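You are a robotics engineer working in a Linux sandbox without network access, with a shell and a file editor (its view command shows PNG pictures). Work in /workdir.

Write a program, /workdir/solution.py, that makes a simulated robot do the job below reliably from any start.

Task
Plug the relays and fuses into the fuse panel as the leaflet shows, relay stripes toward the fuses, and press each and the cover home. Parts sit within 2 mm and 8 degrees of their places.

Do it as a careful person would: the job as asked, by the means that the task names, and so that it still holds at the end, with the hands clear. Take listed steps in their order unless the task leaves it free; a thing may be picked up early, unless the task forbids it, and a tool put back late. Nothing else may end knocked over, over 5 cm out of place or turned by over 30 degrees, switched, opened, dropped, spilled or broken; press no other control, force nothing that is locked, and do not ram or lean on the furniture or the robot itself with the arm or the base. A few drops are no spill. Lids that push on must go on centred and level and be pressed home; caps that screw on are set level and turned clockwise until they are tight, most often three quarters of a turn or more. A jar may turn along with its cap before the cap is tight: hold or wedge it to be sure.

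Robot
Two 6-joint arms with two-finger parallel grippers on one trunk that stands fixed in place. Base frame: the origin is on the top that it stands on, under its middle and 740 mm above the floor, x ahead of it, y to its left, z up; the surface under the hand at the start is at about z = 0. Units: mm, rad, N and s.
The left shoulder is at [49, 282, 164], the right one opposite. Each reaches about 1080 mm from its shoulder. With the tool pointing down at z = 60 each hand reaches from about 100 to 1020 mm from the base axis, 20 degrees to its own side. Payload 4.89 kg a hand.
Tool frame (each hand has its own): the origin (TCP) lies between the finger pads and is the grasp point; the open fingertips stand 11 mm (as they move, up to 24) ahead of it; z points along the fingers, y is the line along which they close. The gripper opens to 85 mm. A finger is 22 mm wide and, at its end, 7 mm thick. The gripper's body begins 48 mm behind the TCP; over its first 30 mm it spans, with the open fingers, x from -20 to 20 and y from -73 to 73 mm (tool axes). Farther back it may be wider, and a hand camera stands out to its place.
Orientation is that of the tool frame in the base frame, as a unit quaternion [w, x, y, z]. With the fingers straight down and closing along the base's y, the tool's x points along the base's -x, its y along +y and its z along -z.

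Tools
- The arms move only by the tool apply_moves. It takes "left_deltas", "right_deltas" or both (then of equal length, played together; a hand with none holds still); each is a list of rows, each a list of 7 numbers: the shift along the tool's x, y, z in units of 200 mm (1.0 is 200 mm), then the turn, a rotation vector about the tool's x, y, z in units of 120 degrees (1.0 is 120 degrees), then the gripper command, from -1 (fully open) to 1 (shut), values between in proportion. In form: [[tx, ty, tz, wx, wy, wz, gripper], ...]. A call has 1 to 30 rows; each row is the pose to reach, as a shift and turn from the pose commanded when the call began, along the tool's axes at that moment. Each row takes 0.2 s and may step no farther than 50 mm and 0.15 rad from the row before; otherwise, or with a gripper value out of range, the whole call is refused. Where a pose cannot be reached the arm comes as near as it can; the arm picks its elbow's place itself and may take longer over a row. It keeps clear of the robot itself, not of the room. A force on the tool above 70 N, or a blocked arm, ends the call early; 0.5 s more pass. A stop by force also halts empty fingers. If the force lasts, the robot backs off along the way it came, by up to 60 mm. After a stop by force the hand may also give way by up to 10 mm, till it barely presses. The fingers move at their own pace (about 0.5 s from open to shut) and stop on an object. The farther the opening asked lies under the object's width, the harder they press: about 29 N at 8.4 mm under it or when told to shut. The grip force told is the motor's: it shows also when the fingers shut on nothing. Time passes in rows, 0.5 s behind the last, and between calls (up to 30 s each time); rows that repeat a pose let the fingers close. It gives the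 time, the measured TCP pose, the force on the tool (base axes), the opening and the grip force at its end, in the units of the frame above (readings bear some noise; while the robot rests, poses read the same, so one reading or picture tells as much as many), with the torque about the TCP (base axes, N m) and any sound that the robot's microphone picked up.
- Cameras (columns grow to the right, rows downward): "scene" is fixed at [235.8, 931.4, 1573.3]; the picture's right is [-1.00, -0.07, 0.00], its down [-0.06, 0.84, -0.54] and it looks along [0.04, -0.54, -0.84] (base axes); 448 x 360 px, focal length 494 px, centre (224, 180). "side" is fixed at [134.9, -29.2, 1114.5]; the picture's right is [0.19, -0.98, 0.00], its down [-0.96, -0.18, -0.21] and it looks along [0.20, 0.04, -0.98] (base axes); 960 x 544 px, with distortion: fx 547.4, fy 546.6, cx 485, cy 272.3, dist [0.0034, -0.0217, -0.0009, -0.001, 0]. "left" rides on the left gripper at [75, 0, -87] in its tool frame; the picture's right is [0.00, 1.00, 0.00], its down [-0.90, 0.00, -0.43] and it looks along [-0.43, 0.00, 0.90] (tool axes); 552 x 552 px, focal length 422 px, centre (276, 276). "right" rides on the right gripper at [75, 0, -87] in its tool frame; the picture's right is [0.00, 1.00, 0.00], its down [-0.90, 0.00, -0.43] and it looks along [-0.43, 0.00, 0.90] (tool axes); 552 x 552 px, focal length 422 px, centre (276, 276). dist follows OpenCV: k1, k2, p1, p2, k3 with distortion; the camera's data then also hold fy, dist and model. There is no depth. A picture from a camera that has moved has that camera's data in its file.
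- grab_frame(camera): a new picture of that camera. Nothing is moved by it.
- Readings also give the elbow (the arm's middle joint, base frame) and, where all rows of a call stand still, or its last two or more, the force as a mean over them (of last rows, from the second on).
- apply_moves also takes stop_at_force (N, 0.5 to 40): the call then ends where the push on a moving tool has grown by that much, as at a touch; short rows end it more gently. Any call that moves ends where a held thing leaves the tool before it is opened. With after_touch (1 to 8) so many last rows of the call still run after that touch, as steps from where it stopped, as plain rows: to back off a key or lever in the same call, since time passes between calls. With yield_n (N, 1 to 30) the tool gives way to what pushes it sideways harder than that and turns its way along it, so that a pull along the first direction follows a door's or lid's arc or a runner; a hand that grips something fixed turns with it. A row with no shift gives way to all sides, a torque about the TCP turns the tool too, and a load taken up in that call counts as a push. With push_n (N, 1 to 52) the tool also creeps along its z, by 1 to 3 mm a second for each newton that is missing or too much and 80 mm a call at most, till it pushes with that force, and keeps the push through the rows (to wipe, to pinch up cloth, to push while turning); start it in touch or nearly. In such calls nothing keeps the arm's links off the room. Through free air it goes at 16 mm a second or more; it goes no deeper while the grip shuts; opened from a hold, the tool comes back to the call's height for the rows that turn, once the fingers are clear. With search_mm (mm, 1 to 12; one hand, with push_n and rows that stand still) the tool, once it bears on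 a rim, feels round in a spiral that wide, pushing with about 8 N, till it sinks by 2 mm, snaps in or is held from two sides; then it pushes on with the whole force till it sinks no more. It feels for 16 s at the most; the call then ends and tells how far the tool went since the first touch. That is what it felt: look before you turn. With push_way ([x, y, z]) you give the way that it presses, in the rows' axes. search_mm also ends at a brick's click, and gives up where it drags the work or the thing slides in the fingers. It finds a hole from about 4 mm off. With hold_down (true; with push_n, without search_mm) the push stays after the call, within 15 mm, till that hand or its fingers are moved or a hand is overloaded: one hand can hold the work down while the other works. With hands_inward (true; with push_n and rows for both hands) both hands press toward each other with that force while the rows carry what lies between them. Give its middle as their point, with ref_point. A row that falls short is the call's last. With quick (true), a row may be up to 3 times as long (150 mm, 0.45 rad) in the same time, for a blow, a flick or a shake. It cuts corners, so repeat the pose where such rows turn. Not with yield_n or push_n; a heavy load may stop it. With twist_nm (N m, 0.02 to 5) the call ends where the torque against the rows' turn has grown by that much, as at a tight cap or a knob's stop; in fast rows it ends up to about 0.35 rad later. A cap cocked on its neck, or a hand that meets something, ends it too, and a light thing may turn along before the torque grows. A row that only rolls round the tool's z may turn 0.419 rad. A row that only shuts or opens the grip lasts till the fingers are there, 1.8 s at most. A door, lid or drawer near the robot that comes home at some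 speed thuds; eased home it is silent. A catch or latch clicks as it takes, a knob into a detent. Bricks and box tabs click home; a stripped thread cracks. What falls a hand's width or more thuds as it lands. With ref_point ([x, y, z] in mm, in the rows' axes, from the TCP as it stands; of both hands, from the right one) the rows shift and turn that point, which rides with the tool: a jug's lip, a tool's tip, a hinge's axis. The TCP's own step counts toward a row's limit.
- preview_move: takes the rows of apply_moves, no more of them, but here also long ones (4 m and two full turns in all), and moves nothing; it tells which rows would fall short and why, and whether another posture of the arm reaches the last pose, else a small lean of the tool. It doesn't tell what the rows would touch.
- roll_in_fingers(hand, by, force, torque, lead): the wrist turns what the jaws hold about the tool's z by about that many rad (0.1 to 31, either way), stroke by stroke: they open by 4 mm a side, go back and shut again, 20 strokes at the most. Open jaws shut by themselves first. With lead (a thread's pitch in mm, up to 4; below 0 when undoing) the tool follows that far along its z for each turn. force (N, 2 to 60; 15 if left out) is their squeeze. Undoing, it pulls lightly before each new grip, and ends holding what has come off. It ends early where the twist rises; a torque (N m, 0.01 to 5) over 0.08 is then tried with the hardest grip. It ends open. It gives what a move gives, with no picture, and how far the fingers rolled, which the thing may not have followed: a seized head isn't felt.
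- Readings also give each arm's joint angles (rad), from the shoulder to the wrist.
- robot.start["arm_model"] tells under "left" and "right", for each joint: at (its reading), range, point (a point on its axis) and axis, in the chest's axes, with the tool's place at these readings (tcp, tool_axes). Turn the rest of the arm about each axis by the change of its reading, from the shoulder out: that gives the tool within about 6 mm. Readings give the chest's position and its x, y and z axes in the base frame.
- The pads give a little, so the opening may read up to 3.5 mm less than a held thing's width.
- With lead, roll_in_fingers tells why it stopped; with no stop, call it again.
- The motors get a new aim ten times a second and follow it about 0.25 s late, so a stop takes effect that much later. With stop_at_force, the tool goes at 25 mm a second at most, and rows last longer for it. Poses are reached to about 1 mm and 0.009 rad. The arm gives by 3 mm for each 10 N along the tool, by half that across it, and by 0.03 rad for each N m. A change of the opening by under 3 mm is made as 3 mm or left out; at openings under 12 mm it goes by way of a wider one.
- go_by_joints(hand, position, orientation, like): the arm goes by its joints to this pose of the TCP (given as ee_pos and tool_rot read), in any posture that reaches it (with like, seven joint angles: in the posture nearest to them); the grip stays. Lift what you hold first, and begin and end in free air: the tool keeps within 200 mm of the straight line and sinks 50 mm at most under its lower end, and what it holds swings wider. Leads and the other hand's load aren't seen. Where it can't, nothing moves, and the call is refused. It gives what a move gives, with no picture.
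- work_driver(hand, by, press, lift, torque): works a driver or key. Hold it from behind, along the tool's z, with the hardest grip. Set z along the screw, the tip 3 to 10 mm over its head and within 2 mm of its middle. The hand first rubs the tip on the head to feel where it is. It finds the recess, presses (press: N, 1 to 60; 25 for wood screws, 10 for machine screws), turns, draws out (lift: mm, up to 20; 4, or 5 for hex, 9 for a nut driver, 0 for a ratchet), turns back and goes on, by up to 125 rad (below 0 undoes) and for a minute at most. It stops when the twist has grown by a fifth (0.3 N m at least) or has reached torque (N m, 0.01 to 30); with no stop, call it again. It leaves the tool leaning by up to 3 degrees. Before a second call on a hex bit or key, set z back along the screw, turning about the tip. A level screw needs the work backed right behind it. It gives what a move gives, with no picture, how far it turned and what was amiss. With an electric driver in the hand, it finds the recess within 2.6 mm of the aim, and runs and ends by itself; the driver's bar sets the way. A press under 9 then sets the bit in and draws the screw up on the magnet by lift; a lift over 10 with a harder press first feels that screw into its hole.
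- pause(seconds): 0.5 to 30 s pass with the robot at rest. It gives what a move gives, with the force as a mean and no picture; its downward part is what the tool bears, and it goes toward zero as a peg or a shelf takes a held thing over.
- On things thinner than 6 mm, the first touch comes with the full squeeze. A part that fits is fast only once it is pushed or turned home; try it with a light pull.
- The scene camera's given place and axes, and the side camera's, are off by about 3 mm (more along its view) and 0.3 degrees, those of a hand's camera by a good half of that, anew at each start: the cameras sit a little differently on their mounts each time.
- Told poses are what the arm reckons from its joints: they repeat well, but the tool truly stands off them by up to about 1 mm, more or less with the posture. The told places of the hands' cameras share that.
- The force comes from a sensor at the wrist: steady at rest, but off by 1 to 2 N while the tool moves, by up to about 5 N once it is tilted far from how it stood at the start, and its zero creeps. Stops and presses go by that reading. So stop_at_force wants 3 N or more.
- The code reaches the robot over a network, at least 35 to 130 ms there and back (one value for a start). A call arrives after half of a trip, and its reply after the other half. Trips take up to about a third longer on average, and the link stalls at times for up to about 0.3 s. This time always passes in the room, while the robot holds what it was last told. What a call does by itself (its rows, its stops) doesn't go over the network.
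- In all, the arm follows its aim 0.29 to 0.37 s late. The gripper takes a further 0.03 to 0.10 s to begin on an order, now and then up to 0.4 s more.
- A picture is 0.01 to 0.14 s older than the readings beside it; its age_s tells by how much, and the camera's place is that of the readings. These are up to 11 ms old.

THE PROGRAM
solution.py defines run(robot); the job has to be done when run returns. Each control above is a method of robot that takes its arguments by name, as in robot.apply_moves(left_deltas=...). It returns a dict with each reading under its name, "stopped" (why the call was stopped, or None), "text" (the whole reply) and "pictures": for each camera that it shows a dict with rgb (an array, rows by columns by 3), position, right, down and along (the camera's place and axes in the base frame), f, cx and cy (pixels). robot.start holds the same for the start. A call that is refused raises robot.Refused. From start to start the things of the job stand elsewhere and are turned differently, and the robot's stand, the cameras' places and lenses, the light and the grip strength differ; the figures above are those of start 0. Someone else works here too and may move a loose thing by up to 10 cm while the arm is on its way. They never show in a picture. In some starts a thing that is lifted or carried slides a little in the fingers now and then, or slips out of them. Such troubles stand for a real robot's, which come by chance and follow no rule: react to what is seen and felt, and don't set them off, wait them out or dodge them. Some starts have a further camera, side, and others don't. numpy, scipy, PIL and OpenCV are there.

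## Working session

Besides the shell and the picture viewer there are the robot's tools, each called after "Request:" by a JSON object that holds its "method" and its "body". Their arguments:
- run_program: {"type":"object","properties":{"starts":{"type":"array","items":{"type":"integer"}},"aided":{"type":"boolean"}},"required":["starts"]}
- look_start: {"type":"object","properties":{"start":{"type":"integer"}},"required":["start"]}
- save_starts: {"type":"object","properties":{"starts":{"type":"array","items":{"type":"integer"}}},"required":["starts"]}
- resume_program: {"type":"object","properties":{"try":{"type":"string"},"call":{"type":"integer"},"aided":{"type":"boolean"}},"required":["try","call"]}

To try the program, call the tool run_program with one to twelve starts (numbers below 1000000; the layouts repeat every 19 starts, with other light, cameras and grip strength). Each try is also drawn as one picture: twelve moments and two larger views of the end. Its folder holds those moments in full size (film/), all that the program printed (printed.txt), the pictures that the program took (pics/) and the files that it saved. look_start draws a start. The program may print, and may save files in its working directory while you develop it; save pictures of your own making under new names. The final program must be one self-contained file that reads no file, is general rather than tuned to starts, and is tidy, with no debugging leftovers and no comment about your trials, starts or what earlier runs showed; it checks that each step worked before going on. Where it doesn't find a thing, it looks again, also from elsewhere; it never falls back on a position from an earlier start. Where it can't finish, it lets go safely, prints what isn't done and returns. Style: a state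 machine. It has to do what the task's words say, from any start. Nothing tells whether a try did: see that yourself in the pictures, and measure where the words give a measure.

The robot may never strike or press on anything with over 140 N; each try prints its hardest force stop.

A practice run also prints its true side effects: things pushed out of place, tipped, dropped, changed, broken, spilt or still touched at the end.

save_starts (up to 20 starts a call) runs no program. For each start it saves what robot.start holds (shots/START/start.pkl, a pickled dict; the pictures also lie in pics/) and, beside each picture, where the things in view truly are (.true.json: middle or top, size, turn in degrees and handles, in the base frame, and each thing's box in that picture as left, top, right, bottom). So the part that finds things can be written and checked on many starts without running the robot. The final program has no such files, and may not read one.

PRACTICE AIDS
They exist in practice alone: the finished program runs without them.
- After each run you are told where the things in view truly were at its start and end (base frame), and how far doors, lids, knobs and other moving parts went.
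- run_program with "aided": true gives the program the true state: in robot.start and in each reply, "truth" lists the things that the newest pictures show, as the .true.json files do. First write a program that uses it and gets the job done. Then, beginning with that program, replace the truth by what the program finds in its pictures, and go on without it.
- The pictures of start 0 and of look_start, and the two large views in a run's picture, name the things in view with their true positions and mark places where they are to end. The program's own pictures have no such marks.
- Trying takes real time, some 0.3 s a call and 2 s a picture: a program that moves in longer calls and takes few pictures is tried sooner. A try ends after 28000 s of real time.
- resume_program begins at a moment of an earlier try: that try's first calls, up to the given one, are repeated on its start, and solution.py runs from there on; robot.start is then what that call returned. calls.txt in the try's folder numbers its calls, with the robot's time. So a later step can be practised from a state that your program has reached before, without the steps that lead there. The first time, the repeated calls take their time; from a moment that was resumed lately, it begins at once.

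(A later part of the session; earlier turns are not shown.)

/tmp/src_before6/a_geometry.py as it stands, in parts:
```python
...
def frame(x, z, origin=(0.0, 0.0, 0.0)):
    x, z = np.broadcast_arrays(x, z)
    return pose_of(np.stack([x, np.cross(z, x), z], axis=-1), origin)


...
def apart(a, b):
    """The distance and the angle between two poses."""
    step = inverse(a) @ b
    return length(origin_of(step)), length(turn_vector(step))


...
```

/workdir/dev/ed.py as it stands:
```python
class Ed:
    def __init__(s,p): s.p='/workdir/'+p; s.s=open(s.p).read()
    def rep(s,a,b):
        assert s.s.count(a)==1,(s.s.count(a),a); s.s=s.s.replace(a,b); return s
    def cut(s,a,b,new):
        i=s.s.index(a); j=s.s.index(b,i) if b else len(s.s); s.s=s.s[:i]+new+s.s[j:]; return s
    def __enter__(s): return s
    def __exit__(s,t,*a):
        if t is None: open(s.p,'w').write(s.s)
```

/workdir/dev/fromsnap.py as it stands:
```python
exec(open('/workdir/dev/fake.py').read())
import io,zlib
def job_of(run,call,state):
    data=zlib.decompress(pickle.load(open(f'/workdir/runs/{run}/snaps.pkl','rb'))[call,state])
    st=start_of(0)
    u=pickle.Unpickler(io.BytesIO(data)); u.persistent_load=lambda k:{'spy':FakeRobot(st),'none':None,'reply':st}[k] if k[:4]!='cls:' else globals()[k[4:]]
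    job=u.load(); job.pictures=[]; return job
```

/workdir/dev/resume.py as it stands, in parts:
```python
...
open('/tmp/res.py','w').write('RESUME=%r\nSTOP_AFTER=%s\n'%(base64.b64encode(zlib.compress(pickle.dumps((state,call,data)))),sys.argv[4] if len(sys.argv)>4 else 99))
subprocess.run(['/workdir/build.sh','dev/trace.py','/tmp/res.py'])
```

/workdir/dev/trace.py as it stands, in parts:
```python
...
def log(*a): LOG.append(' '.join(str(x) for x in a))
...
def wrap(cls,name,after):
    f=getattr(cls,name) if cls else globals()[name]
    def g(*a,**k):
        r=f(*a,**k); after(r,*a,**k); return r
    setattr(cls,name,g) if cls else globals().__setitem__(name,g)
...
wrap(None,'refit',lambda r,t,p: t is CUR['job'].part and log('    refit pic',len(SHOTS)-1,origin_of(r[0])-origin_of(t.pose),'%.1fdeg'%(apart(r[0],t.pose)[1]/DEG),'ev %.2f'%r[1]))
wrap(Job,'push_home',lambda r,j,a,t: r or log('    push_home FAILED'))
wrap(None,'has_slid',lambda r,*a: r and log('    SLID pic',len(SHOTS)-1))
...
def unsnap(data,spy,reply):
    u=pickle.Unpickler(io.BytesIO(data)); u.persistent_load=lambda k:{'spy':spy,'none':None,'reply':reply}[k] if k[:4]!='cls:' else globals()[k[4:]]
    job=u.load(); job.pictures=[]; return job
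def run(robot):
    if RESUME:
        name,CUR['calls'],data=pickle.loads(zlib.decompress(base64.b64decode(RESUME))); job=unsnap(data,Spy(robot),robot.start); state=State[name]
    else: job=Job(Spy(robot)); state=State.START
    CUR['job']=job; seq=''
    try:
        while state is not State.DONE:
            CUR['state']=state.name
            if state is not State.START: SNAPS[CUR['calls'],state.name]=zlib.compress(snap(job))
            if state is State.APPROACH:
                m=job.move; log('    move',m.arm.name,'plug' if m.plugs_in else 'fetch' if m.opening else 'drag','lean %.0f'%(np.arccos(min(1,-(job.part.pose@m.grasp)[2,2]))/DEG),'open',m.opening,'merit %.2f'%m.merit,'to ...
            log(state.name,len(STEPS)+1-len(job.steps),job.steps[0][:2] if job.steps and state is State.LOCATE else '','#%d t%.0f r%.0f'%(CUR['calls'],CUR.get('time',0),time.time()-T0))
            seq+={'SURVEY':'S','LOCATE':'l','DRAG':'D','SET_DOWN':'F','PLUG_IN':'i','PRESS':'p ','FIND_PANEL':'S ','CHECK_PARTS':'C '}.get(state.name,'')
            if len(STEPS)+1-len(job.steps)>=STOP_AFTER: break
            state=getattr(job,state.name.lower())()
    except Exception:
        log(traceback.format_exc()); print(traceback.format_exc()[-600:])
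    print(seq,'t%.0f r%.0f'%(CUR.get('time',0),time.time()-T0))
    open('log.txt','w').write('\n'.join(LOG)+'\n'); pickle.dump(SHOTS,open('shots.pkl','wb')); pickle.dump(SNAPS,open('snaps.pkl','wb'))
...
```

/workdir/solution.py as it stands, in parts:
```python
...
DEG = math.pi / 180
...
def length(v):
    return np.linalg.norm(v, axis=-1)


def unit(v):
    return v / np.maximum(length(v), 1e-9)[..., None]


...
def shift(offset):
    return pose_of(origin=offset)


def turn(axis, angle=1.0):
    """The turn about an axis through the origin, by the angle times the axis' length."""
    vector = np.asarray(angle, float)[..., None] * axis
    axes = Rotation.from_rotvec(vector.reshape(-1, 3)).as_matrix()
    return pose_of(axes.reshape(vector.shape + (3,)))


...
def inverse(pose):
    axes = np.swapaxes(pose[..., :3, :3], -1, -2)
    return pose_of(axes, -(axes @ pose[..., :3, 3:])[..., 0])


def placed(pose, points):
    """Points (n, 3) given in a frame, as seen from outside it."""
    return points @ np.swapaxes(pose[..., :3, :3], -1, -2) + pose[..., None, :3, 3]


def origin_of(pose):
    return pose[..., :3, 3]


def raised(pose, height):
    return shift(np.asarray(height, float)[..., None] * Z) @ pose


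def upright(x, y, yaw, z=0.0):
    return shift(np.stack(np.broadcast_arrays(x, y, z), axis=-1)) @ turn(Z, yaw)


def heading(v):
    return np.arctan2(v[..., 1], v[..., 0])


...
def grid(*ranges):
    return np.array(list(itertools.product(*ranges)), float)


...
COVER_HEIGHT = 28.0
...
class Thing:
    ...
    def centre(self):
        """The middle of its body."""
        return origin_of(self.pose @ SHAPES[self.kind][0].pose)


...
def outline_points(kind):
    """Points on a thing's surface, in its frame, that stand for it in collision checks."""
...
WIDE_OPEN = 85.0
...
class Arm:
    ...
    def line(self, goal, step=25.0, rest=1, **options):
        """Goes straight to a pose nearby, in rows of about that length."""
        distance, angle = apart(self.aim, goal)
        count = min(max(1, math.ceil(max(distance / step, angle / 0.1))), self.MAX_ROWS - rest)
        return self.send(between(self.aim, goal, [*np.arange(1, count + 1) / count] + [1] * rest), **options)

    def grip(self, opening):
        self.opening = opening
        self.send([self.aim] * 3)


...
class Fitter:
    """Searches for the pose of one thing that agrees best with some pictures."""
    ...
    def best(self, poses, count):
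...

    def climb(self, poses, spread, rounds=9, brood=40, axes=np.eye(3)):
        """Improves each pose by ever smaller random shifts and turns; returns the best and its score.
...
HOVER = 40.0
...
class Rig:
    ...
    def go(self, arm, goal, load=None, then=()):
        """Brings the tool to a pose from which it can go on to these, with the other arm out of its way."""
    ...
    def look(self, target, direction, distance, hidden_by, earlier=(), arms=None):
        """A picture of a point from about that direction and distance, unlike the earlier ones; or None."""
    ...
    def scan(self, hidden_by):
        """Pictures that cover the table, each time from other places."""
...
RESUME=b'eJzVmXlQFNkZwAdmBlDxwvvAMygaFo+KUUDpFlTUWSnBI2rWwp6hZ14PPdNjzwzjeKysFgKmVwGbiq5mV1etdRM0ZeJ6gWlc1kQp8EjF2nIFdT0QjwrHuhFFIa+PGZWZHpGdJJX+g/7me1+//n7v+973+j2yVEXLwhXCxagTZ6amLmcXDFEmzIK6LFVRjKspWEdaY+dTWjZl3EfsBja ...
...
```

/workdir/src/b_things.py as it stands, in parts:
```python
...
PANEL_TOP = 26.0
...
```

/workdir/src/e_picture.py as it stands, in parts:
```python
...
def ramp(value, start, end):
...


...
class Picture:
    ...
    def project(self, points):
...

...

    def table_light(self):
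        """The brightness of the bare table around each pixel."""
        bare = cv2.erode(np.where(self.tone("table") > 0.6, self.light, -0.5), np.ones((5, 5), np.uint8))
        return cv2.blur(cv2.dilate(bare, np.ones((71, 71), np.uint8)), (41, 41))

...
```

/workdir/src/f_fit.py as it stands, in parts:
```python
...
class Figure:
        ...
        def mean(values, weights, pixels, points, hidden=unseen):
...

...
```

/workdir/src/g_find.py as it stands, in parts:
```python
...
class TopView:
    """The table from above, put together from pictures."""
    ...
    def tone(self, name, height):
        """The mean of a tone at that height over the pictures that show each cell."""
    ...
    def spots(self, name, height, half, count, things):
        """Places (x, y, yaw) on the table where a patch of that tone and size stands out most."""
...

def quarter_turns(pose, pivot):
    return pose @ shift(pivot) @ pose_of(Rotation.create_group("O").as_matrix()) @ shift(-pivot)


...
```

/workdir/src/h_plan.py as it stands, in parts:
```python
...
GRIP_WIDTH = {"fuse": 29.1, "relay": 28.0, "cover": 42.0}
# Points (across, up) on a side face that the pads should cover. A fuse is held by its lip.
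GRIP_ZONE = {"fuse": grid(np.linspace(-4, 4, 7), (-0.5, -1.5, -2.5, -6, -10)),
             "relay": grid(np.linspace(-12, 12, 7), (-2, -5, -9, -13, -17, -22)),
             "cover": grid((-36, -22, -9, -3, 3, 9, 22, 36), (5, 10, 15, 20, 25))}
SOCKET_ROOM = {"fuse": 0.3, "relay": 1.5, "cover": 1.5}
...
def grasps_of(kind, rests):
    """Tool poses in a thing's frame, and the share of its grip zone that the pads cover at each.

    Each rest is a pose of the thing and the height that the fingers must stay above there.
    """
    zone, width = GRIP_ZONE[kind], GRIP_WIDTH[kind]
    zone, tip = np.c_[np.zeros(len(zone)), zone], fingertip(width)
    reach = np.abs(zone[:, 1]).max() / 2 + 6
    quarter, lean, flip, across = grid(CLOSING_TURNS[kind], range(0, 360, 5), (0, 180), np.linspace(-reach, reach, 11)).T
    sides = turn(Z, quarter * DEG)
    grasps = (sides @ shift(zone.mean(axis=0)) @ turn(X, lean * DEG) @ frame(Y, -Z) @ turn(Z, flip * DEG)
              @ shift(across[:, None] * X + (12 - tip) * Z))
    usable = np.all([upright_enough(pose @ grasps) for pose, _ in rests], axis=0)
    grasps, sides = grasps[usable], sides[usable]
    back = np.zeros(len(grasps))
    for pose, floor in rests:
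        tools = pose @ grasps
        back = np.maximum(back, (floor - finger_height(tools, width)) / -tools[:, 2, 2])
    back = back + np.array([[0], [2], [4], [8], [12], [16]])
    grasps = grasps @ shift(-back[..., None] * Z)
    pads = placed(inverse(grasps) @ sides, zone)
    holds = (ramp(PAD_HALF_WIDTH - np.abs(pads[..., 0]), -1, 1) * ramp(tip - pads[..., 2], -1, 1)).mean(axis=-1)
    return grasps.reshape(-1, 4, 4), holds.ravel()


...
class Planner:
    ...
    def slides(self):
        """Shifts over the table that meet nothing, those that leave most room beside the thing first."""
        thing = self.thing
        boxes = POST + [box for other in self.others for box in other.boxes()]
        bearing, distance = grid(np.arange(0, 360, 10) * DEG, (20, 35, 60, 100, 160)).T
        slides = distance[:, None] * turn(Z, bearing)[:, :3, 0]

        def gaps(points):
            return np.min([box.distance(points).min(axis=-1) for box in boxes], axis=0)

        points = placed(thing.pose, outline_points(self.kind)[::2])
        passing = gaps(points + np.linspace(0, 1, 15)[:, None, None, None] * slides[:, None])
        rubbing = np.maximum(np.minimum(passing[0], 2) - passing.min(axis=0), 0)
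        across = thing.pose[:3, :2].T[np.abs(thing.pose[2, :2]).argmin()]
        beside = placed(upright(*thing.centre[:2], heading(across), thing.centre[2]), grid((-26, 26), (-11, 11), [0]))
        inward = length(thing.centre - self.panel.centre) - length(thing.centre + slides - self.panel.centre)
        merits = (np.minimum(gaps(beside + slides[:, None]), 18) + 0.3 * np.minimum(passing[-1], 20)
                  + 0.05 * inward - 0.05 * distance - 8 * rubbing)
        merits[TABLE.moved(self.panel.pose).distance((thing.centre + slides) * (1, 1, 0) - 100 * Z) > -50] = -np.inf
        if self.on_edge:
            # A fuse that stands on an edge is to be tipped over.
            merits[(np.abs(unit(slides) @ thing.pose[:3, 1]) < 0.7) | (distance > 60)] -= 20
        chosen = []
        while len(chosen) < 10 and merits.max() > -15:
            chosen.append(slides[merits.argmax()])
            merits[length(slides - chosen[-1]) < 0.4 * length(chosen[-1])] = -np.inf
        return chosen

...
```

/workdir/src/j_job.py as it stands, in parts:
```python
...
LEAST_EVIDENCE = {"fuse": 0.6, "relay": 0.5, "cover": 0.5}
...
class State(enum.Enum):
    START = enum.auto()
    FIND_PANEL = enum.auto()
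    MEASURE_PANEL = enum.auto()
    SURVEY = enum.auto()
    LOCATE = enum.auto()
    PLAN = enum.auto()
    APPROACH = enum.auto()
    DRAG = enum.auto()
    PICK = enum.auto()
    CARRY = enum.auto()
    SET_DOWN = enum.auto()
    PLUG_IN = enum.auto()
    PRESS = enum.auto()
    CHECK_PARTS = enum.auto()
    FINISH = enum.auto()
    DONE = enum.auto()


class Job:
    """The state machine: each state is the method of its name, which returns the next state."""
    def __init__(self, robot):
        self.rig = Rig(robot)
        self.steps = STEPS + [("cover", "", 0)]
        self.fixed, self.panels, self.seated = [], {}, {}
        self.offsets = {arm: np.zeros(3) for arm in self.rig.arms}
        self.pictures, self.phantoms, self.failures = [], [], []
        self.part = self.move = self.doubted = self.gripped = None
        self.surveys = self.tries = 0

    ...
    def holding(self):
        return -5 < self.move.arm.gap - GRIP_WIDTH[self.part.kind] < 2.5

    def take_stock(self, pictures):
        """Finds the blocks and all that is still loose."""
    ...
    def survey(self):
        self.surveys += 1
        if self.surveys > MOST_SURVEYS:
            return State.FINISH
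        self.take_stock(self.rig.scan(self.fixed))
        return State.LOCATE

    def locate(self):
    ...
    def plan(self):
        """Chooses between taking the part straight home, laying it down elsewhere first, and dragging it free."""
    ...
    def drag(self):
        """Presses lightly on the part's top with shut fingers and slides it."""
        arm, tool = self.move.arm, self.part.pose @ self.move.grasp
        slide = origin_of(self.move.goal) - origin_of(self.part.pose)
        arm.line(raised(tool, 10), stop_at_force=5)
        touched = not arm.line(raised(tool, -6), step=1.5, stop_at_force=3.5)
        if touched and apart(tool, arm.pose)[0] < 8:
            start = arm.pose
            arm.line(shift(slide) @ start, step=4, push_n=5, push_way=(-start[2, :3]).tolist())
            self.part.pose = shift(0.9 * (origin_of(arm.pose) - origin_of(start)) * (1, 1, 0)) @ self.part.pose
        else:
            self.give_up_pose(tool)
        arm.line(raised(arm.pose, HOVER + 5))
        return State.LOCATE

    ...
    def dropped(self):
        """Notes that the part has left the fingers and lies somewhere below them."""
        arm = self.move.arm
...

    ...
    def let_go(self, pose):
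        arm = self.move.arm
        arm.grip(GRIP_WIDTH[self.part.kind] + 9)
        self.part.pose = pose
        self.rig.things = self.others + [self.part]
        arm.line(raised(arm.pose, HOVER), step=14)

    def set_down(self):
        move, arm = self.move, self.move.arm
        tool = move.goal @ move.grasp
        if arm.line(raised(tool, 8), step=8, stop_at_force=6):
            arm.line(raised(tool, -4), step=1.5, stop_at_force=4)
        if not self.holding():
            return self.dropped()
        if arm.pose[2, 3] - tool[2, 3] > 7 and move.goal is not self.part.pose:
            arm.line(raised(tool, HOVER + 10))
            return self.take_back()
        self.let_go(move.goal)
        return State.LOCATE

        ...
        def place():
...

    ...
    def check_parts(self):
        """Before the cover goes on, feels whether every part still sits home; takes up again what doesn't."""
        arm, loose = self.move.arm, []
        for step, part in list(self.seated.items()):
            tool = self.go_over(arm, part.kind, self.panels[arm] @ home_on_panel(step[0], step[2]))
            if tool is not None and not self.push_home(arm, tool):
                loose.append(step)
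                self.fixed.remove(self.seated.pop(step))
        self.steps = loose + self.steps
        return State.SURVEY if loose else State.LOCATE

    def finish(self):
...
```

View /workdir/work/m.png

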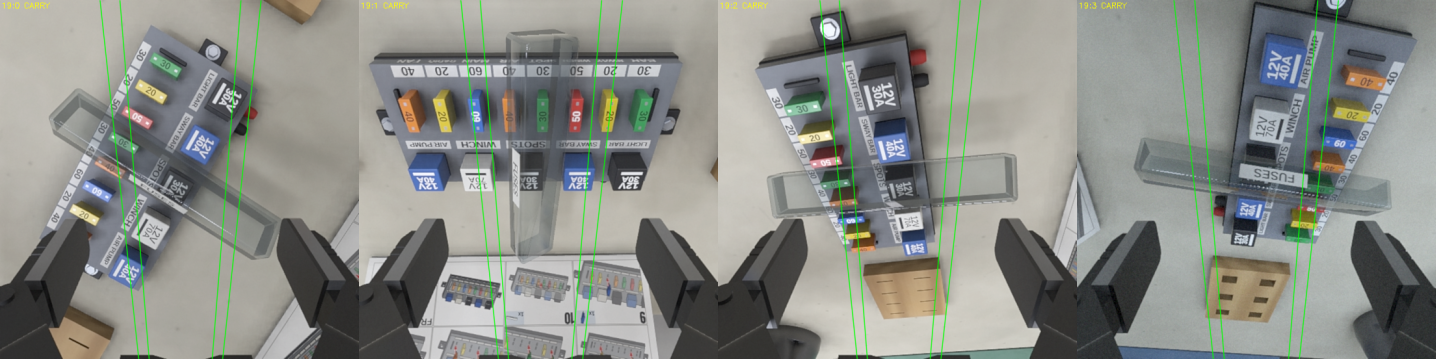

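```bash
cd /workdir && cp -r src /tmp/src_before7 && python - <<'E'
exec(open('dev/ed.py').read())
with Ed('src/e_picture.py') as e:
    e.rep('''    def table_light(self):''','''    def compare(self, earlier, panel):
        """Adds to the cover's tone what has changed since an earlier picture from the same place."""
        points = placed(panel, grid((-90, 90), (-90, 90), [5]))
        warp = cv2.getPerspectiveTransform(*(np.float32(picture.project(points)[0]) for picture in (earlier, self)))
        before = np.dstack([2 * earlier.chroma, earlier.light, cv2.dilate(earlier.tone("smoke"), np.ones((15, 15)))])
        before = cv2.warpPerspective(before, warp, self.light.shape, borderMode=cv2.BORDER_REPLICATE)
        change = cv2.GaussianBlur(np.dstack([2 * self.chroma, self.light]) - before[..., :3], (0, 0), 1.5)
        # Shadows change the light over wide areas.
        change -= cv2.resize(ndimage.median_filter(change[::8, ::8], (25, 25, 1)), self.light.shape)
        self.layers["smoke"] = np.maximum(self.tone("smoke"), ramp(length(change), 0.05, 0.13) * (1 - before[..., 3]))

    def table_light(self):''')
with Ed('src/g_find.py') as e:
    e.rep('''def quarter_turns(pose, pivot):''','''def find_fallen_cover(pictures):
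    """The cover in any attitude on or beside the panel, and the evidence for it."""
    fitter, fits = Fitter("cover", "", pictures), []
    height, pitch, roll = grid(range(15, 80, 8), np.arange(-18, 19, 6) * DEG, np.arange(-90, 90, 15) * DEG).T
    for x, y, yaw in TopView(pictures).spots("smoke", 50, fitter.figure.box.half[:2], 3, []):
        seeds = upright(x, y, yaw, height) @ turn(X, pitch) @ turn(Y, roll) @ shift(-fitter.pivot)
        fits.append(fitter.climb(fitter.best(seeds, 16), (4, 10, 4, 0.04, 0.15, 0.04), 14, axes=turn(Z, yaw)[:3, :3]))
    if not fits:
        return None, 0.0
    pose = max(fits, key=lambda fit: fit[1])[0]
    if pose[2, 2] < 0:
        pose = pose @ shift(COVER_HEIGHT * Z) @ turn(Y, math.pi)
    return Thing("cover", pose), fitter.evidence(pose)


def quarter_turns(pose, pivot):''')
with Ed('src/j_job.py') as e:
    e.rep('''    CHECK_PARTS = enum.auto()
''','''    CHECK_PARTS = enum.auto()
    NOTE_PANEL = enum.auto()
    SEEK_COVER = enum.auto()
''')
    e.rep("self.pictures, self.phantoms, self.failures = [], [], []","self.pictures, self.panel_views, self.phantoms, self.failures = [], [], [], []")
    e.rep('''        self.take_stock(self.rig.scan(self.fixed))
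        return State.LOCATE
''','''        self.take_stock(self.rig.scan(self.fixed))
        return State.SEEK_COVER if self.panel_views else State.LOCATE
''')
    e.rep('''        return State.SURVEY if loose else State.LOCATE
''','''        return State.SURVEY if loose else State.NOTE_PANEL

    def note_panel(self):
        """Takes pictures of the filled panel: if the clear cover falls there, it shows only against these."""
        pictures = []
        for lean in ((0, 0), (-0.5, 0.5), (-0.5, -0.5), (0.6, 0)):
            picture = self.rig.look(self.fixed[0].centre, unit(np.r_[lean, 1]), 380, [], pictures)
            if picture:
                pictures.append(picture)
                self.panel_views.append((self.rig.arms[0], self.rig.arms[0].aim, picture))
        return State.LOCATE

    def seek_cover(self):
        """Looks whether the cover has come to rest on the panel or leans against it."""
        pictures = []
        for arm, tool, earlier in self.panel_views:
            arm.opening = WIDE_OPEN
            if self.rig.go(arm, tool):
                pictures.append(self.rig.picture(arm, []))
                pictures[-1].compare(earlier, self.fixed[0].pose)
        cover, evidence = find_fallen_cover(pictures)
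        if evidence < LEAST_EVIDENCE["cover"] or cover.centre[2] < 18:
            return State.LOCATE
        self.rig.things = [thing for thing in self.rig.things if thing.kind != "cover"] + [cover]
        self.part, self.doubted = cover, cover.centre
        return State.PLAN
''')
with Ed('dev/trace.py') as e:
    e.rep("wrap(Job,'push_home'","wrap(None,'find_fallen_cover',lambda r,p: log('    fallen cover pics',len(SHOTS)-len(p),len(SHOTS)-1,r[0] and (r[0].centre,(10*r[0].pose[:3,2]).round(),round(heading(r[0].pose[:3,1])/DEG)),'ev %.2f'%r[1],[(t['centre'],t['yaw'],t['tilt']) for t in CUR['truth'] or [] if 'cover' in t['name']]))\nwrap(Job,'push_home'")
    e.rep("job=u.load(); job.pictures=[]; return job","job=u.load(); job.pictures=[]; job.panel_views=[]; return job")
    e.rep("'CHECK_PARTS':'C '","'CHECK_PARTS':'C ','SEEK_COVER':'K'")
E
cat > dev/dropcover.py <<'E'

# ---- experiment: let the cover go on its way, again and again
def _carry(self):
    move,arm=self.move,self.move.arm
    if not DROPS or not move.plugs_in or self.part.kind!='cover': return _old_carry(self)
    DROP_X,DROP_SHIFT,DROP_TURN=DROPS.pop(0); self.tries=self.surveys=0
    load = placed(inverse(move.grasp), outline_points(self.part.kind)); tool=move.goal@move.grasp
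    follow=arm.follow
    def part(path):
        if not arm.opening and arm.gap>20:
            p=placed(inverse(self.fixed[0].pose),origin_of(path)); i=int(np.argmin(np.abs(p[:,0]-DROP_X)+0.3*np.abs(p[:,1])))
            goal=shift(DROP_SHIFT)@path[i]@turn(Z,DROP_TURN*DEG)
            follow(path[:i+1]); arm.line(goal); log('    drop at',p[i].round(),origin_of(arm.pose@inverse(move.grasp)))
            arm.grip(60); arm.line(raised(arm.aim,30)); arm.grip(0); return False
        return follow(path)
    arm.follow=part
    self.rig.go(arm, raised(tool, HOVER), load, [tool]); del arm.follow
    return self.dropped()
_old_carry=Job.carry; Job.carry=_carry
MOST_SURVEYS=2
E
cat > dev/dc.sh <<'E'
#!/bin/bash
# dc.sh RUN CALL STATE DROPS
cd /workdir; python dev/resume.py $1 $2 $3; cat dev/dropcover.py >> solution.py; echo "DROPS=$4" >> solution.py
sed -i "s/name,CUR\['calls'\],data=pickle.loads(zlib.decompress(base64.b64decode(RESUME)));/& name='NOTE_PANEL';/" solution.py
E
grep -n "^LOCATE 13" runs/025_start2{19,22,23}/log.txt; dev/dc.sh 025_start219 774 LOCATE "[]" 2>&1 | tail -1
```

```text
runs/025_start219/log.txt:319:LOCATE 13 ('cover', '') #781 t1441 r894
runs/025_start222/log.txt:339:LOCATE 13 ('cover', '') #864 t1725 r1149
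runs/025_start223/log.txt:380:LOCATE 13 ('cover', '') #947 t1870 r1115
KeyError: (774, 'LOCATE')
```

```bash
cd /workdir && dev/dc.sh 025_start219 781 LOCATE "[(34,(0,0,0),0),(-10,(0,0,0),0),(60,(0,0,0),0),(-28,(0,0,0),0),(10,(0,0,0),0)]"
```

```text
(no output)
```

Request:
{"method": "resume_program", "body": {"try": "025_start219", "call": 781, "aided": true}}

```text
start 219: the program ran to its end; ended at 1826 s after 208 calls; force stops 0; side effects: none; picture: runs/027_start219/film.png
truly, at the start (base frame, mm): black relay middle [486.0, 313.0, 14.0], turned -37.0 degrees; blue relay middle [271.0, 291.0, 14.0], turned 151.0 degrees; black relay middle [406.0, 224.0, 14.0], turned 131.0 degrees; white relay middle [262.0, 376.0, 14.0], turned -168.0 degrees; blue relay middle [283.0, 439.0, 14.0], turned -133.0 degrees; green fuse middle [260.0, -215.0, 4.0], turned 163.0 degrees; yellow fuse middle [486.0, -178.0, 4.0], turned 137.0 degrees; red fuse middle [199.0, -23.0, 4.0], turned -7.0 degrees; green fuse middle [518.0, -318.0, 4.0], turned -13.0 degrees; orange fuse middle [349.0, -108.0, 8.0], turned -117.0 degrees; blue fuse middle [555.0, -167.0, 4.0], turned -147.0 degrees; yellow fuse middle [447.0, -118.0, 4.0], turned 141.0 degrees; orange fuse middle [544.0, -376.0, 4.0], turned 162.0 degrees; fuse cover middle [522.0, 74.0, 14.0], turned 76.0 degrees; fuse block middle [370.0, -235.0, 11.0], turned -90.0 degrees; leaflet middle [692.0, 2.0, 133.0], turned -89.0 degrees
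truly, at the end (base frame, mm): black relay middle [404.0, 40.0, 34.0], turned -90.0 degrees; blue relay middle [404.0, 88.0, 34.0], turned -90.0 degrees; black relay middle [404.0, 136.0, 34.0], turned -90.0 degrees; white relay middle [404.0, -8.0, 34.0], turned -90.0 degrees; blue relay middle [404.0, -56.0, 34.0], turned -90.0 degrees; green fuse middle [340.0, 53.0, 31.0], turned 90.0 degrees; yellow fuse middle [340.0, -28.0, 31.0], turned -90.0 degrees; red fuse middle [340.0, 81.0, 31.0], turned 90.0 degrees; green fuse middle [340.0, 134.0, 31.0], turned -90.0 degrees; orange fuse middle [340.0, -55.0, 31.0], turned -90.0 degrees; blue fuse middle [340.0, -1.0, 31.0], turned 90.0 degrees; yellow fuse middle [340.0, 107.0, 31.0], turned -90.0 degrees; orange fuse middle [340.0, 27.0, 31.0], turned -90.0 degrees; fuse cover middle [427.0, 42.0, 43.0], turned -3.0 degrees
Not done: cover
lSKDlSKDlS t1826 r560
```

```bash
cd /workdir && grep -v -E "^(PLAN|APPROACH|PICK|CARRY) |examine|refit|stock" runs/027_start219/log.txt | cut -c1-190 | sed 's/  */ /g' | head -50
```

```text
NOTE_PANEL 13 #781 t0 r378
LOCATE 13 ('cover', '') #796 t1466 r387
 move left plug lean 0 open 58.0 merit 2.29 to [340.6 40. 26. ]
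 drop at [ 34. 12. 101.] [403.6 52.3 101.7]
 go FAILED left [340.6 39.9 90.7] at [403.7 52.1 156.7]
SURVEY 13 #821 t1510 r403
SEEK_COVER 13 #866 t1567 r428
 fallen cover pics 21 24 (array([400.7, 44.9, 50.9]), array([0., 4., 9.]), 177) ev 0.60 [([400.0, 45.0, 52.0], -3.0, 26)]
 move right drag lean 0 open 0.0 merit 0.00 to [460.1 38.8 38.3]
DRAG 13 #889 t1633 r462
 #891 r [400.6 45.2 93.1] F [ 0.2 -0.6 0.7] gap 0.0 3.5 stop 
 #892 r [460.6 44.9 72.8] F [-0.2 -0.3 1.6] gap 0.0 5 
LOCATE 13 ('cover', '') #893 t1642 r464
SURVEY 13 #905 t1662 r477
SEEK_COVER 13 #949 t1721 r502
 fallen cover pics 44 47 (array([407.6, 38.1, 46.4]), array([ 3., -0., 10.]), 176) ev 0.61 [([408.0, 38.0, 47.0], -4.0, 16)]
 move right drag lean 0 open 0.0 merit 0.00 to [463.6 38.2 33. ]
DRAG 13 #969 t1787 r543
 #971 r [408. 38.1 88.2] F [ 0.8 -0.6 1.7] gap 0.0 3.5 stop 
 #972 r [468. 37.6 73.4] F [ 0. -0.8 3.2] gap 0.0 5 
LOCATE 13 ('cover', '') #973 t1796 r546
SURVEY 13 #985 t1815 r558
FINISH 13 #985 t1815 r558
```

```bash
cd /workdir && python - <<'E'
exec(open('dev/ed.py').read())
with Ed('src/h_plan.py') as e:
    e.rep('''"cover": grid((-36, -22, -9, -3, 3, 9, 22, 36), (5, 10, 15, 20, 25))}''','''"cover": grid([*range(-88, -15, 8), -9, -3, 3, 9, *range(16, 89, 8)], (5, 10, 15, 20, 25))}
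FULL_GRIP = {"fuse": 35, "relay": 42, "cover": 40}''')
    e.rep("ramp(tip - pads[..., 2], -1, 1)).mean(axis=-1)\n    return grasps.reshape(-1, 4, 4), holds.ravel()","ramp(tip - pads[..., 2], -1, 1)).sum(axis=-1)\n    return grasps.reshape(-1, 4, 4), holds.ravel() / FULL_GRIP[kind]")
    e.rep("# Points (across, up) on a side face that the pads should cover. A fuse is held by its lip.","# Points (across, up) on a side face that the pads should cover, and how many make a full grip.\n# A fuse is held by its lip.")
    e.rep("and the share of its grip zone that the pads cover at each.","and how well the pads cover its grip zone at each.")
E
cat > work/t1.py <<'E'
exec(open('/workdir/dev/fromsnap.py').read())
SN=pickle.load(open('runs/027_start219/snaps.pkl','rb'))
for call,state in SN:
  if state=='PLAN':
    job=job_of('027_start219',call,state); t0=time.time(); r=job.plan(); m=job.move
    print(call,job.part.centre,r,m and (m.arm.name,m.opening,m.plugs_in,origin_of(m.grasp),(job.part.pose@m.grasp)[:3,2],m.merit),time.time()-t0)
E
OMP_NUM_THREADS=1 python work/t1.py
```

```text
805 [522.95  75.38  14.  ] State.APPROACH ('left', np.float64(58.0), True, array([ 0.  ,  0.  , 24.73]), array([ 0.,  0., -1.]), np.float64(2.285504568991311)) 1.06199312210083
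884 [400.75  44.88  50.88] State.APPROACH ('right', np.float64(58.0), False, array([ 0.  , 31.61, 32.07]), array([ 0.04, -0.44, -0.9 ]), np.float64(0.6613620000922407)) 10.455245018005371
964 [407.61  38.06  46.43] State.APPROACH ('right', np.float64(58.0), False, array([  0.  , -38.77,  30.78]), array([-0.2 ,  0.  , -0.98]), np.float64(0.7787987474630271)) 11.705841541290283
```

```bash
cd /workdir && sed -i 's/^MOST_SURVEYS=2/MOST_SURVEYS=3/' dev/dropcover.py && dev/dc.sh 025_start222 864 LOCATE "[(-27,(0,0,0),0),(34,(0,0,0),0),(-10,(0,0,0),0),(65,(0,0,0),0),(10,(0,0,0),0),(48,(0,0,0),0)]"
```

```text
(no output)
```

Request:
{"method": "resume_program", "body": {"try": "025_start222", "call": 864, "aided": true}}

```text
start 222: the program ran to its end; ended at 3123 s after 747 calls; force stops 0; side effects: none; picture: runs/028_start222/film.png
truly, at the start (base frame, mm): black relay middle [241.0, 229.0, 14.0], turned -177.0 degrees; blue relay middle [428.0, 575.0, 14.0], turned 121.0 degrees; black relay middle [271.0, 366.0, 14.0], turned 36.0 degrees; white relay middle [471.0, 358.0, 29.0], turned 141.0 degrees; blue relay middle [259.0, 146.0, 14.0], turned -94.0 degrees; green fuse middle [215.0, -15.0, 4.0], turned 98.0 degrees; yellow fuse middle [483.0, -196.0, 4.0], turned 2.0 degrees; red fuse middle [212.0, 90.0, 4.0], turned 72.0 degrees; green fuse middle [314.0, -20.0, 4.0], turned -175.0 degrees; orange fuse middle [515.0, -21.0, 4.0], turned 138.0 degrees; blue fuse middle [477.0, -144.0, 4.0], turned -55.0 degrees; yellow fuse middle [456.0, 83.0, 4.0], turned 160.0 degrees; orange fuse middle [449.0, -264.0, 4.0], turned 51.0 degrees; fuse cover middle [528.0, 174.0, 14.0], turned -79.0 degrees; relay block middle [473.0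, 421.0, 11.0], turned -118.0 degrees; fuse block middle [370.0, -135.0, 11.0], turned -90.0 degrees
truly, at the end (base frame, mm): black relay middle [404.0, 140.0, 34.0], turned -89.0 degrees; blue relay middle [404.0, 188.0, 34.0], turned -90.0 degrees; black relay middle [404.0, 236.0, 34.0], turned -90.0 degrees; white relay middle [404.0, 92.0, 34.0], turned -89.0 degrees; blue relay middle [404.0, 44.0, 34.0], turned -90.0 degrees; green fuse middle [340.0, 234.0, 31.0], turned -90.0 degrees; yellow fuse middle [340.0, 72.0, 31.0], turned 90.0 degrees; red fuse middle [340.0, 180.0, 31.0], turned -90.0 degrees; green fuse middle [340.0, 153.0, 31.0], turned -90.0 degrees; orange fuse middle [340.0, 45.0, 31.0], turned -90.0 degrees; blue fuse middle [340.0, 99.0, 31.0], turned -90.0 degrees; yellow fuse middle [340.0, 207.0, 31.0], turned -90.0 degrees; orange fuse middle [340.0, 126.0, 31.0], turned -90.0 degrees; fuse cover middle [340.0, 140.0, 40.0], turned -90.0 degrees
All parts and the cover are pressed home.
lSKFlSKFlSKFlSKFlSKDlSKFlSKFlip  t3123 r1103
```

```bash
cd /workdir && grep -v -E "^(PLAN|APPROACH|PICK|CARRY|LOCATE|SEEK|SET_DOWN|SURVEY)|refit|stock|go FAILED|plug lean" runs/028_start222/log.txt | cut -c1-170 | sed 's/  */ /g; s/array//g' | head -60
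```

```text
NOTE_PANEL 13 #864 t0 r429
 examine pic 4 [525.9 178.8 14. ] z [ 0. 0. 10.] ev 0.67 False
 examine pic 5 [526.9 174.6 14. ] z [ 0. 0. 10.] ev 0.62 True
 drop at [-29. 0. 84.] [340.8 140.9 86.3]
 fallen cover pics 21 24 (([340.8, 140.5, 39.3]), ([-0., -0., 10.]), 89) ev 0.59 [([340.0, 140.0, 41.0], -90.0, 0)]
 move right fetch lean 1 open 58.0 merit 0.71 to [240. 150. 0.]
 #985 r [240. 150.3 23.1] F [0.6 0.8 0.8] gap 42.0 4 stop 
 examine pic 26 [240.3 148.1 14. ] z [ 0. 0. 10.] ev 0.71 False
 examine pic 27 [240.4 149.8 14. ] z [ 0. 0. 10.] ev 0.63 True
 drop at [-29. 1. 84.] [340.6 141.2 85.6]
 fallen cover pics 43 46 (([338.7, 138.3, 41.1]), ([ 1., -0., 10.]), 90) ev 0.59 [([338.0, 138.0, 43.0], -90.0, 1)]
 move right fetch lean 5 open 58.0 merit 0.70 to [240. 150. 0.]
 #1086 r [240. 150.6 24.5] F [0.9 1.4 0.9] gap 43.3 4 stop 
 examine pic 48 [239.7 148.9 14. ] z [ 0. 0. 10.] ev 0.71 False
 examine pic 49 [239.8 149.4 14. ] z [ 0. 0. 10.] ev 0.64 True
 drop at [-29. 1. 84.] [341. 140.9 86.3]
 fallen cover pics 65 68 (([342.7, 137.3, 42.1]), ([ 1., -0., 10.]), 90) ev 0.58 [([342.0, 136.0, 43.0], -90.0, 1)]
 move right fetch lean 6 open 58.0 merit 0.54 to [240. 150. 0.]
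 #1189 r [240.1 119.9 28.4] F [0.7 0.4 0.3] gap 43.7 4 stop 
 examine pic 70 [240.5 147.2 14. ] z [ 0. 0. 10.] ev 0.72 False
 examine pic 71 [240.5 149.1 14. ] z [ 0. 0. 10.] ev 0.64 True
 drop at [-29. 0. 84.] [341. 140.9 85.8]
 fallen cover pics 87 90 (([342. , 143.2, 42.9]), ([-0., 0., 10.]), 91) ev 0.59 [([341.0, 142.0, 43.0], -90.0, 1)]
 move right fetch lean 2 open 58.0 merit 0.70 to [240. 150. 0.]
 #1291 r [239.8 150.3 24.9] F [1.1 0.9 0.4] gap 42.0 4 stop 
 examine pic 92 [240.1 147.8 14. ] z [ 0. 0. 10.] ev 0.71 False
 examine pic 93 [240.3 149.1 14. ] z [ 0. 0. 10.] ev 0.64 True
 drop at [-29. 0. 85.] [341. 140.8 85.8]
 fallen cover pics 109 112 (([339.4, 140.6, 37.8]), ([ 3., 0., 10.]), 90) ev 0.62 [([340.0, 140.0, 41.0], -90.0, 0)]
 move right drag lean 0 open 0.0 merit 0.00 to [258.8 76.2 24.4]
DRAG 13 #1385 t2689 r897
 #1387 r [340.4 141. 78. ] F [0.7 0.1 0.5] gap 0.0 3.5 stop 
 #1388 r [263.8 76. 52.3] F [ 1.2 0.4 -0.7] gap 0.0 5 
 examine pic 114 [281.5 79.8 14. ] z [ 0. 0. 10.] ev 0.27 False
 fallen cover pics 129 132 (([340.9, 140.8, 40.9]), ([-0., 0., 10.]), 89) ev 0.60 [([340.0, 140.0, 41.0], -91.0, 0)]
 move right fetch lean 1 open 58.0 merit 0.74 to [240. 150. 0.]
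 #1467 r [240.3 150.3 24.5] F [ 0. 0.3 -0.1] gap 42.0 4 stop 
 examine pic 134 [240.7 149.7 14. ] z [ 0. 0. 10.] ev 0.70 False
 examine pic 135 [240.8 149.5 14. ] z [ 0. 0. 10.] ev 0.63 True
 drop at [-29. 1. 85.] [340.7 141. 86.1]
 fallen cover pics 151 154 (([339.2, 148. , 41.5]), ([ 1., 0., 10.]), 91) ev 0.61 [([339.0, 147.0, 43.0], -90.0, 1)]
 move right fetch lean 5 open 58.0 merit 0.71 to [240. 150. 0.]
 #1568 r [240.1 150.5 26.2] F [-0.2 -0.3 0.3] gap 43.3 4 stop 
 examine pic 156 [239.9 148.2 14. ] z [ 0. 0. 10.] ev 0.70 False
 examine pic 157 [239.9 150.2 14. ] z [ 0. 0. 10.] ev 0.63 True
PLUG_IN 13 #1588 t3080 r1090
 #1590 l [340.4 140.5 52.5] F [0.1 0.9 1.7] gap 42.0 8 stop off [-0.3 -0.5 1.1]
PRESS 13 #1592 t3088 r1093
 #1596 l [340.3 139.5 77.6] F [0. 0. 1.6] gap 0.0 28 stop heard: snap
 #1601 l [340.4 55.1 77.5] F [0.2 0.1 1.7] gap 0.0 28 stop 
 #1606 l [341.3 224.5 77.9] F [ 0.9 -0.1 1.9] gap 0.0 28 stop 
FINISH 14 #1607 t3113 r1100
```

```bash
cd /workdir && dev/dc.sh 025_start222 864 LOCATE "[(-30,(22,0,0),0),(-30,(42,0,5),4),(-30,(-25,0,0),0),(-30,(64,10,5),0),(-30,(10,20,10),25),(-30,(110,0,5),30),(-30,(82,0,5),3)]"
```

```text
(no output)
```

Request:
{"method": "resume_program", "body": {"try": "025_start222", "call": 864, "aided": true}}

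```text
start 222: the program ran to its end; ended at 2289 s after 276 calls; force stops 0; side effects: none; picture: runs/029_start222/film.png
truly, at the start (base frame, mm): black relay middle [241.0, 229.0, 14.0], turned -177.0 degrees; blue relay middle [428.0, 575.0, 14.0], turned 121.0 degrees; black relay middle [271.0, 366.0, 14.0], turned 36.0 degrees; white relay middle [471.0, 358.0, 29.0], turned 141.0 degrees; blue relay middle [259.0, 146.0, 14.0], turned -94.0 degrees; green fuse middle [215.0, -15.0, 4.0], turned 98.0 degrees; yellow fuse middle [483.0, -196.0, 4.0], turned 2.0 degrees; red fuse middle [212.0, 90.0, 4.0], turned 72.0 degrees; green fuse middle [314.0, -20.0, 4.0], turned -175.0 degrees; orange fuse middle [515.0, -21.0, 4.0], turned 138.0 degrees; blue fuse middle [477.0, -144.0, 4.0], turned -55.0 degrees; yellow fuse middle [456.0, 83.0, 4.0], turned 160.0 degrees; orange fuse middle [449.0, -264.0, 4.0], turned 51.0 degrees; fuse cover middle [528.0, 174.0, 14.0], turned -79.0 degrees; relay block middle [473.0, 421.0, 11.0], turned -118.0 degrees; fuse block middle [370.0, -135.0, 11.0], turned -90.0 degrees
truly, at the end (base frame, mm): black relay middle [404.0, 140.0, 34.0], turned -89.0 degrees; blue relay middle [404.0, 188.0, 34.0], turned -90.0 degrees; black relay middle [404.0, 236.0, 34.0], turned -90.0 degrees; white relay middle [404.0, 92.0, 34.0], turned -89.0 degrees; blue relay middle [404.0, 44.0, 34.0], turned -90.0 degrees; green fuse middle [340.0, 234.0, 31.0], turned -90.0 degrees; yellow fuse middle [340.0, 72.0, 31.0], turned 90.0 degrees; red fuse middle [340.0, 180.0, 31.0], turned -90.0 degrees; green fuse middle [340.0, 154.0, 31.0], turned -90.0 degrees; orange fuse middle [340.0, 45.0,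 31.0], turned -90.0 degrees; blue fuse middle [340.0, 99.0, 31.0], turned -90.0 degrees; yellow fuse middle [340.0, 207.0, 31.0], turned -90.0 degrees; orange fuse middle [340.0, 126.0, 31.0], turned -90.0 degrees; fuse cover middle [337.0, 132.0, 40.0], turned -90.0 degrees
Not done: cover
lSKDlSKDlSKDlS t2289 r284
```

```bash
cd /workdir && grep -v -E "^(PLAN|APPROACH|PICK|CARRY|LOCATE|SEEK|SET_DOWN|SURVEY)|refit|stock|go FAILED|plug lean|14. \] z .*ev 0.[67]" runs/029_start222/log.txt | cut -c1-170 | sed 's/  */ /g; s/array//g' | head -50
```

```text
NOTE_PANEL 13 #864 t0 r0
 drop at [-29. 1. 85.] [362.5 140.6 86. ]
 fallen cover pics 21 24 (([363.5, 141.7, 49.3]), ([5., 0., 8.]), 90) ev 0.56 [([363.0, 141.0, 49.0], -90.0, 34)]
 move right drag lean 0 open 0.0 merit 0.00 to [253.1 19.1 37.4]
DRAG 13 #977 t1955 r116
 #979 r [363. 141.6 95.2] F [-0.5 0. 1.7] gap 0.0 3.5 stop 
 #980 r [260.6 18.7 65.4] F [0.8 1.2 1.3] gap 0.0 5 
 examine pic 26 [281.9 22.5 14. ] z [ 0. 0. 10.] ev 0.26 False
 fallen cover pics 41 44 (([338.3, 127.3, 39.6]), ([ 3., -0., 10.]), 90) ev 0.63 [([337.0, 128.0, 40.0], -90.0, 0)]
 move right drag lean 0 open 0.0 merit 0.00 to [257.3 191.6 26.2]
DRAG 13 #1050 t2090 r186
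 #1052 r [338.2 127.3 76.9] F [0.4 0.1 1.7] gap 0.0 3.5 stop 
 #1053 r [261.6 190.7 52.3] F [0.9 0.8 0.5] gap 0.0 5 
 examine pic 46 [281.4 180. 14. ] z [ 0. 0. 10.] ev 0.29 False
 fallen cover pics 61 64 (([338.3, 132.7, 39.6]), ([3., 0., 9.]), 90) ev 0.64 [([337.0, 132.0, 40.0], -90.0, 0)]
 move right drag lean 0 open 0.0 merit 0.00 to [256.8 196.9 26.4]
DRAG 13 #1128 t2258 r269
 #1130 r [338.3 133.1 76.7] F [0.8 0.4 0.7] gap 0.0 3.5 stop 
 #1131 r [261.3 196.8 52.1] F [0.6 0.7 0.7] gap 0.0 5 
 examine pic 66 [281.4 177.5 14. ] z [ 0. 0. 10.] ev 0.26 False
FINISH 13 #1135 t2277 r281
```

```bash
cd /workdir && python - <<'E'
exec(open('dev/ed.py').read())
with Ed('src/g_find.py') as e:
    e.rep('''    """The cover in any attitude on or beside the panel, and the evidence for it."""''','''    """The cover in any attitude on or beside the panel, and the evidence for it.

    Its roll is left out unless it lies on its side: upright jaws hold it all the same.
    """''')
    e.rep('''    if pose[2, 2] < 0:
        pose = pose @ shift(COVER_HEIGHT * Z) @ turn(Y, math.pi)
    return Thing("cover", pose), fitter.evidence(pose)
''','''    across = unit(np.cross(pose[:3, 1], Z))
    level = frame(across, np.cross(across, pose[:3, 1]), origin_of(pose @ shift(fitter.pivot))) @ shift(-fitter.pivot)
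    return Thing("cover", level if abs(pose[2, 2]) > 0.55 else pose), fitter.evidence(pose)
''')
with Ed('src/h_plan.py') as e:
    e.rep('''        chosen = []
        while len(chosen) < 10''','''        if thing.centre[2] > PANEL_TOP + 8:
            # Fingers that slip off it must not get far among the parts on the panel.
            merits[distance > 35] -= 30
        chosen = []
        while len(chosen) < 10''')
with Ed('src/j_job.py') as e:
    e.rep('''        return -5 < self.move.arm.gap - GRIP_WIDTH[self.part.kind] < 2.5''','''        widest = 9 if self.part.kind == "cover" and not self.move.plugs_in else 2.5
        return -5 < self.move.arm.gap - GRIP_WIDTH[self.part.kind] < widest''')
    e.rep("if touched and apart(tool, arm.pose)[0] < 8:","if touched and apart(tool, arm.pose)[0] < 12:")
    e.rep("if arm.pose[2, 3] - tool[2, 3] > 7 and","if arm.pose[2, 3] - tool[2, 3] > 12 and")
    e.rep("        arm.grip(GRIP_WIDTH[self.part.kind] + 9)\n        self.part.pose = pose","        arm.grip(max(GRIP_WIDTH[self.part.kind] + 9, arm.gap + 8))\n        self.part.pose = pose")
E
sed -i 's/^MOST_SURVEYS=3/MOST_SURVEYS=4/' dev/dropcover.py; dev/dc.sh 025_start222 864 LOCATE "[(-30,(22,0,0),0),(-30,(42,0,5),4),(-30,(-25,0,0),0),(-30,(64,10,5),0),(-30,(10,20,10),25),(-30,(110,0,5),30),(-30,(82,0,5),3)]"
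```

```text
(no output)
```

Request:
{"method": "resume_program", "body": {"try": "025_start222", "call": 864, "aided": true}}

```text
start 222: the program ran to its end; ended at 2821 s after 529 calls; force stops 0; side effects: none; picture: runs/030_start222/film.png
truly, at the start (base frame, mm): black relay middle [241.0, 229.0, 14.0], turned -177.0 degrees; blue relay middle [428.0, 575.0, 14.0], turned 121.0 degrees; black relay middle [271.0, 366.0, 14.0], turned 36.0 degrees; white relay middle [471.0, 358.0, 29.0], turned 141.0 degrees; blue relay middle [259.0, 146.0, 14.0], turned -94.0 degrees; green fuse middle [215.0, -15.0, 4.0], turned 98.0 degrees; yellow fuse middle [483.0, -196.0, 4.0], turned 2.0 degrees; red fuse middle [212.0, 90.0, 4.0], turned 72.0 degrees; green fuse middle [314.0, -20.0, 4.0], turned -175.0 degrees; orange fuse middle [515.0, -21.0, 4.0], turned 138.0 degrees; blue fuse middle [477.0, -144.0, 4.0], turned -55.0 degrees; yellow fuse middle [456.0, 83.0, 4.0], turned 160.0 degrees; orange fuse middle [449.0, -264.0, 4.0], turned 51.0 degrees; fuse cover middle [528.0, 174.0, 14.0], turned -79.0 degrees; relay block middle [473.0, 421.0, 11.0], turned -118.0 degrees; fuse block middle [370.0, -135.0, 11.0], turned -90.0 degrees
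truly, at the end (base frame, mm): black relay middle [404.0, 140.0, 34.0], turned -89.0 degrees; blue relay middle [404.0, 188.0, 34.0], turned -90.0 degrees; black relay middle [404.0, 236.0, 34.0], turned -90.0 degrees; white relay middle [404.0, 92.0, 34.0], turned -89.0 degrees; blue relay middle [404.0, 44.0, 34.0], turned -90.0 degrees; green fuse middle [340.0, 234.0, 31.0], turned -90.0 degrees; yellow fuse middle [340.0, 72.0, 31.0], turned 90.0 degrees; red fuse middle [340.0, 180.0, 31.0], turned -90.0 degrees; green fuse middle [340.0, 153.0, 31.0], turned -90.0 degrees; orange fuse middle [340.0, 46.0, 31.0], turned -90.0 degrees; blue fuse middle [340.0, 99.0, 31.0], turned -90.0 degrees; yellow fuse middle [340.0, 208.0, 31.0], turned -90.0 degrees; orange fuse middle [340.0, 126.0, 31.0], turned -90.0 degrees; fuse cover middle [370.0, 130.0, 47.0], turned -90.0 degrees
Not done: cover
lSKDlSKFlSKDlSKDlSKDlSKDlS t2820 r665
```

```bash
cd /workdir && grep -v -E "^(PLAN|APPROACH|PICK|CARRY|LOCATE|SEEK|SET_DOWN|SURVEY|DRAG)|refit|stock|go FAILED|plug lean|14. \] z .*ev 0.[67]" runs/030_start222/log.txt | cut -c1-170 | sed 's/  */ /g; s/array//g' | head -50
```

```text
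NOTE_PANEL 13 #864 t0 r0
 drop at [-29. 0. 85.] [362.7 140.3 85.4]
 fallen cover pics 21 24 (([362.9, 135.4, 51.5]), ([ 0., -0., 10.]), 90) ev 0.53 [([362.0, 139.0, 49.0], -90.0, 34)]
 move right drag lean 0 open 0.0 merit 0.00 to [342.9 135.5 37.5]
 #979 r [363.7 135.3 94.5] F [-0.2 0.2 0.8] gap 0.0 3.5 stop 
 #980 r [343.1 134.7 92.8] F [0.7 0.3 0.1] gap 0.0 5 
 examine pic 26 [337.2 138.3 40. ] z [ 0. 0. 10.] ev 0.40 False
 examine pic 27 [337. 138.3 40. ] z [ 0. 0. 10.] ev 0.37 True
 fallen cover pics 42 45 (([338.1, 140.3, 40.3]), ([-0., 0., 10.]), 90) ev 0.65 [([337.0, 140.0, 41.0], -90.0, 0)]
 move right fetch lean 0 open 58.0 merit 0.76 to [240. 150. 0.]
 #1063 r [239.8 150.5 23.9] F [0.8 0.5 0.4] gap 42.0 4 stop 
 drop at [-29. 0. 85.] [382.8 141.2 91.2]
 fallen cover pics 64 67 (([375. , 141.1, 43.9]), ([-10., 0., -1.]), 90) ev 0.55 [([372.0, 140.0, 47.0], -90.0, 90)]
 move right drag lean 0 open 0.0 merit 0.00 to [369.3 137.5 45.2]
 #1159 r [375. 141.3 90.7] F [0.6 0.6 1. ] gap 0.0 3.5 stop 
 #1160 r [356.7 137.7 90.9] F [3.8 1.8 4.5] gap 0.0 5 
 examine pic 69 [350.2 136.7 40. ] z [ 0. 0. 10.] ev 0.22 False
 fallen cover pics 84 87 (([371.8, 141.1, 45.8]), ([-10., 0., -1.]), 90) ev 0.52 [([369.0, 139.0, 47.0], -90.0, 90)]
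 move right drag lean 0 open 0.0 merit 0.00 to [366. 137.6 46.6]
 #1235 r [372.2 141.1 90.8] F [0.7 0.2 1. ] gap 0.0 3.5 stop 
 #1236 r [353.6 138. 91. ] F [2.7 0.9 3.6] gap 0.0 5 
 examine pic 89 [353.8 126. 34.3] z [ 0. 3. 10.] ev 0.19 False
 fallen cover pics 104 107 (([372.1, 139.6, 45.1]), ([-10., -0., -1.]), 90) ev 0.52 [([369.0, 139.0, 47.0], -90.0, 90)]
 move right drag lean 0 open 0.0 merit 0.00 to [366.1 139.6 46.1]
 #1310 r [372.2 139.9 90.7] F [0.5 0.9 0.3] gap 0.0 3.5 stop 
 #1311 r [354.5 140.5 90.7] F [ 5.1 -0.3 5.5] gap 0.0 5 
 examine pic 109 [349.5 138. 40. ] z [ 0. 0. 10.] ev 0.23 False
 fallen cover pics 124 127 (([371.7, 141.8, 44.5]), ([10., -0., 1.]), 90) ev 0.52 [([369.0, 139.0, 47.0], -90.0, 90)]
 move right drag lean 0 open 0.0 merit 0.00 to [357.7 121.8 43.6]
 #1383 r [371.9 141.2 90.7] F [ 0.1 -0.1 0.4] gap 0.0 3.5 stop 
 #1384 r [372.3 121.5 90.6] F [-0.1 2.3 4.9] gap 0.0 5 
 examine pic 129 [373.8 124.4 37. ] z [1. 3. 9.] ev 0.17 False
FINISH 13 #1388 t2809 r662
```

```bash
cd /workdir && dev/dc.sh 025_start222 864 LOCATE "[(-30,(64,10,5),0),(-30,(10,20,10),25),(-30,(110,0,5),30),(-30,(50,-60,5),60),(-30,(82,0,5),3),(-30,(-25,0,0),0)]"
```

```text
(no output)
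```

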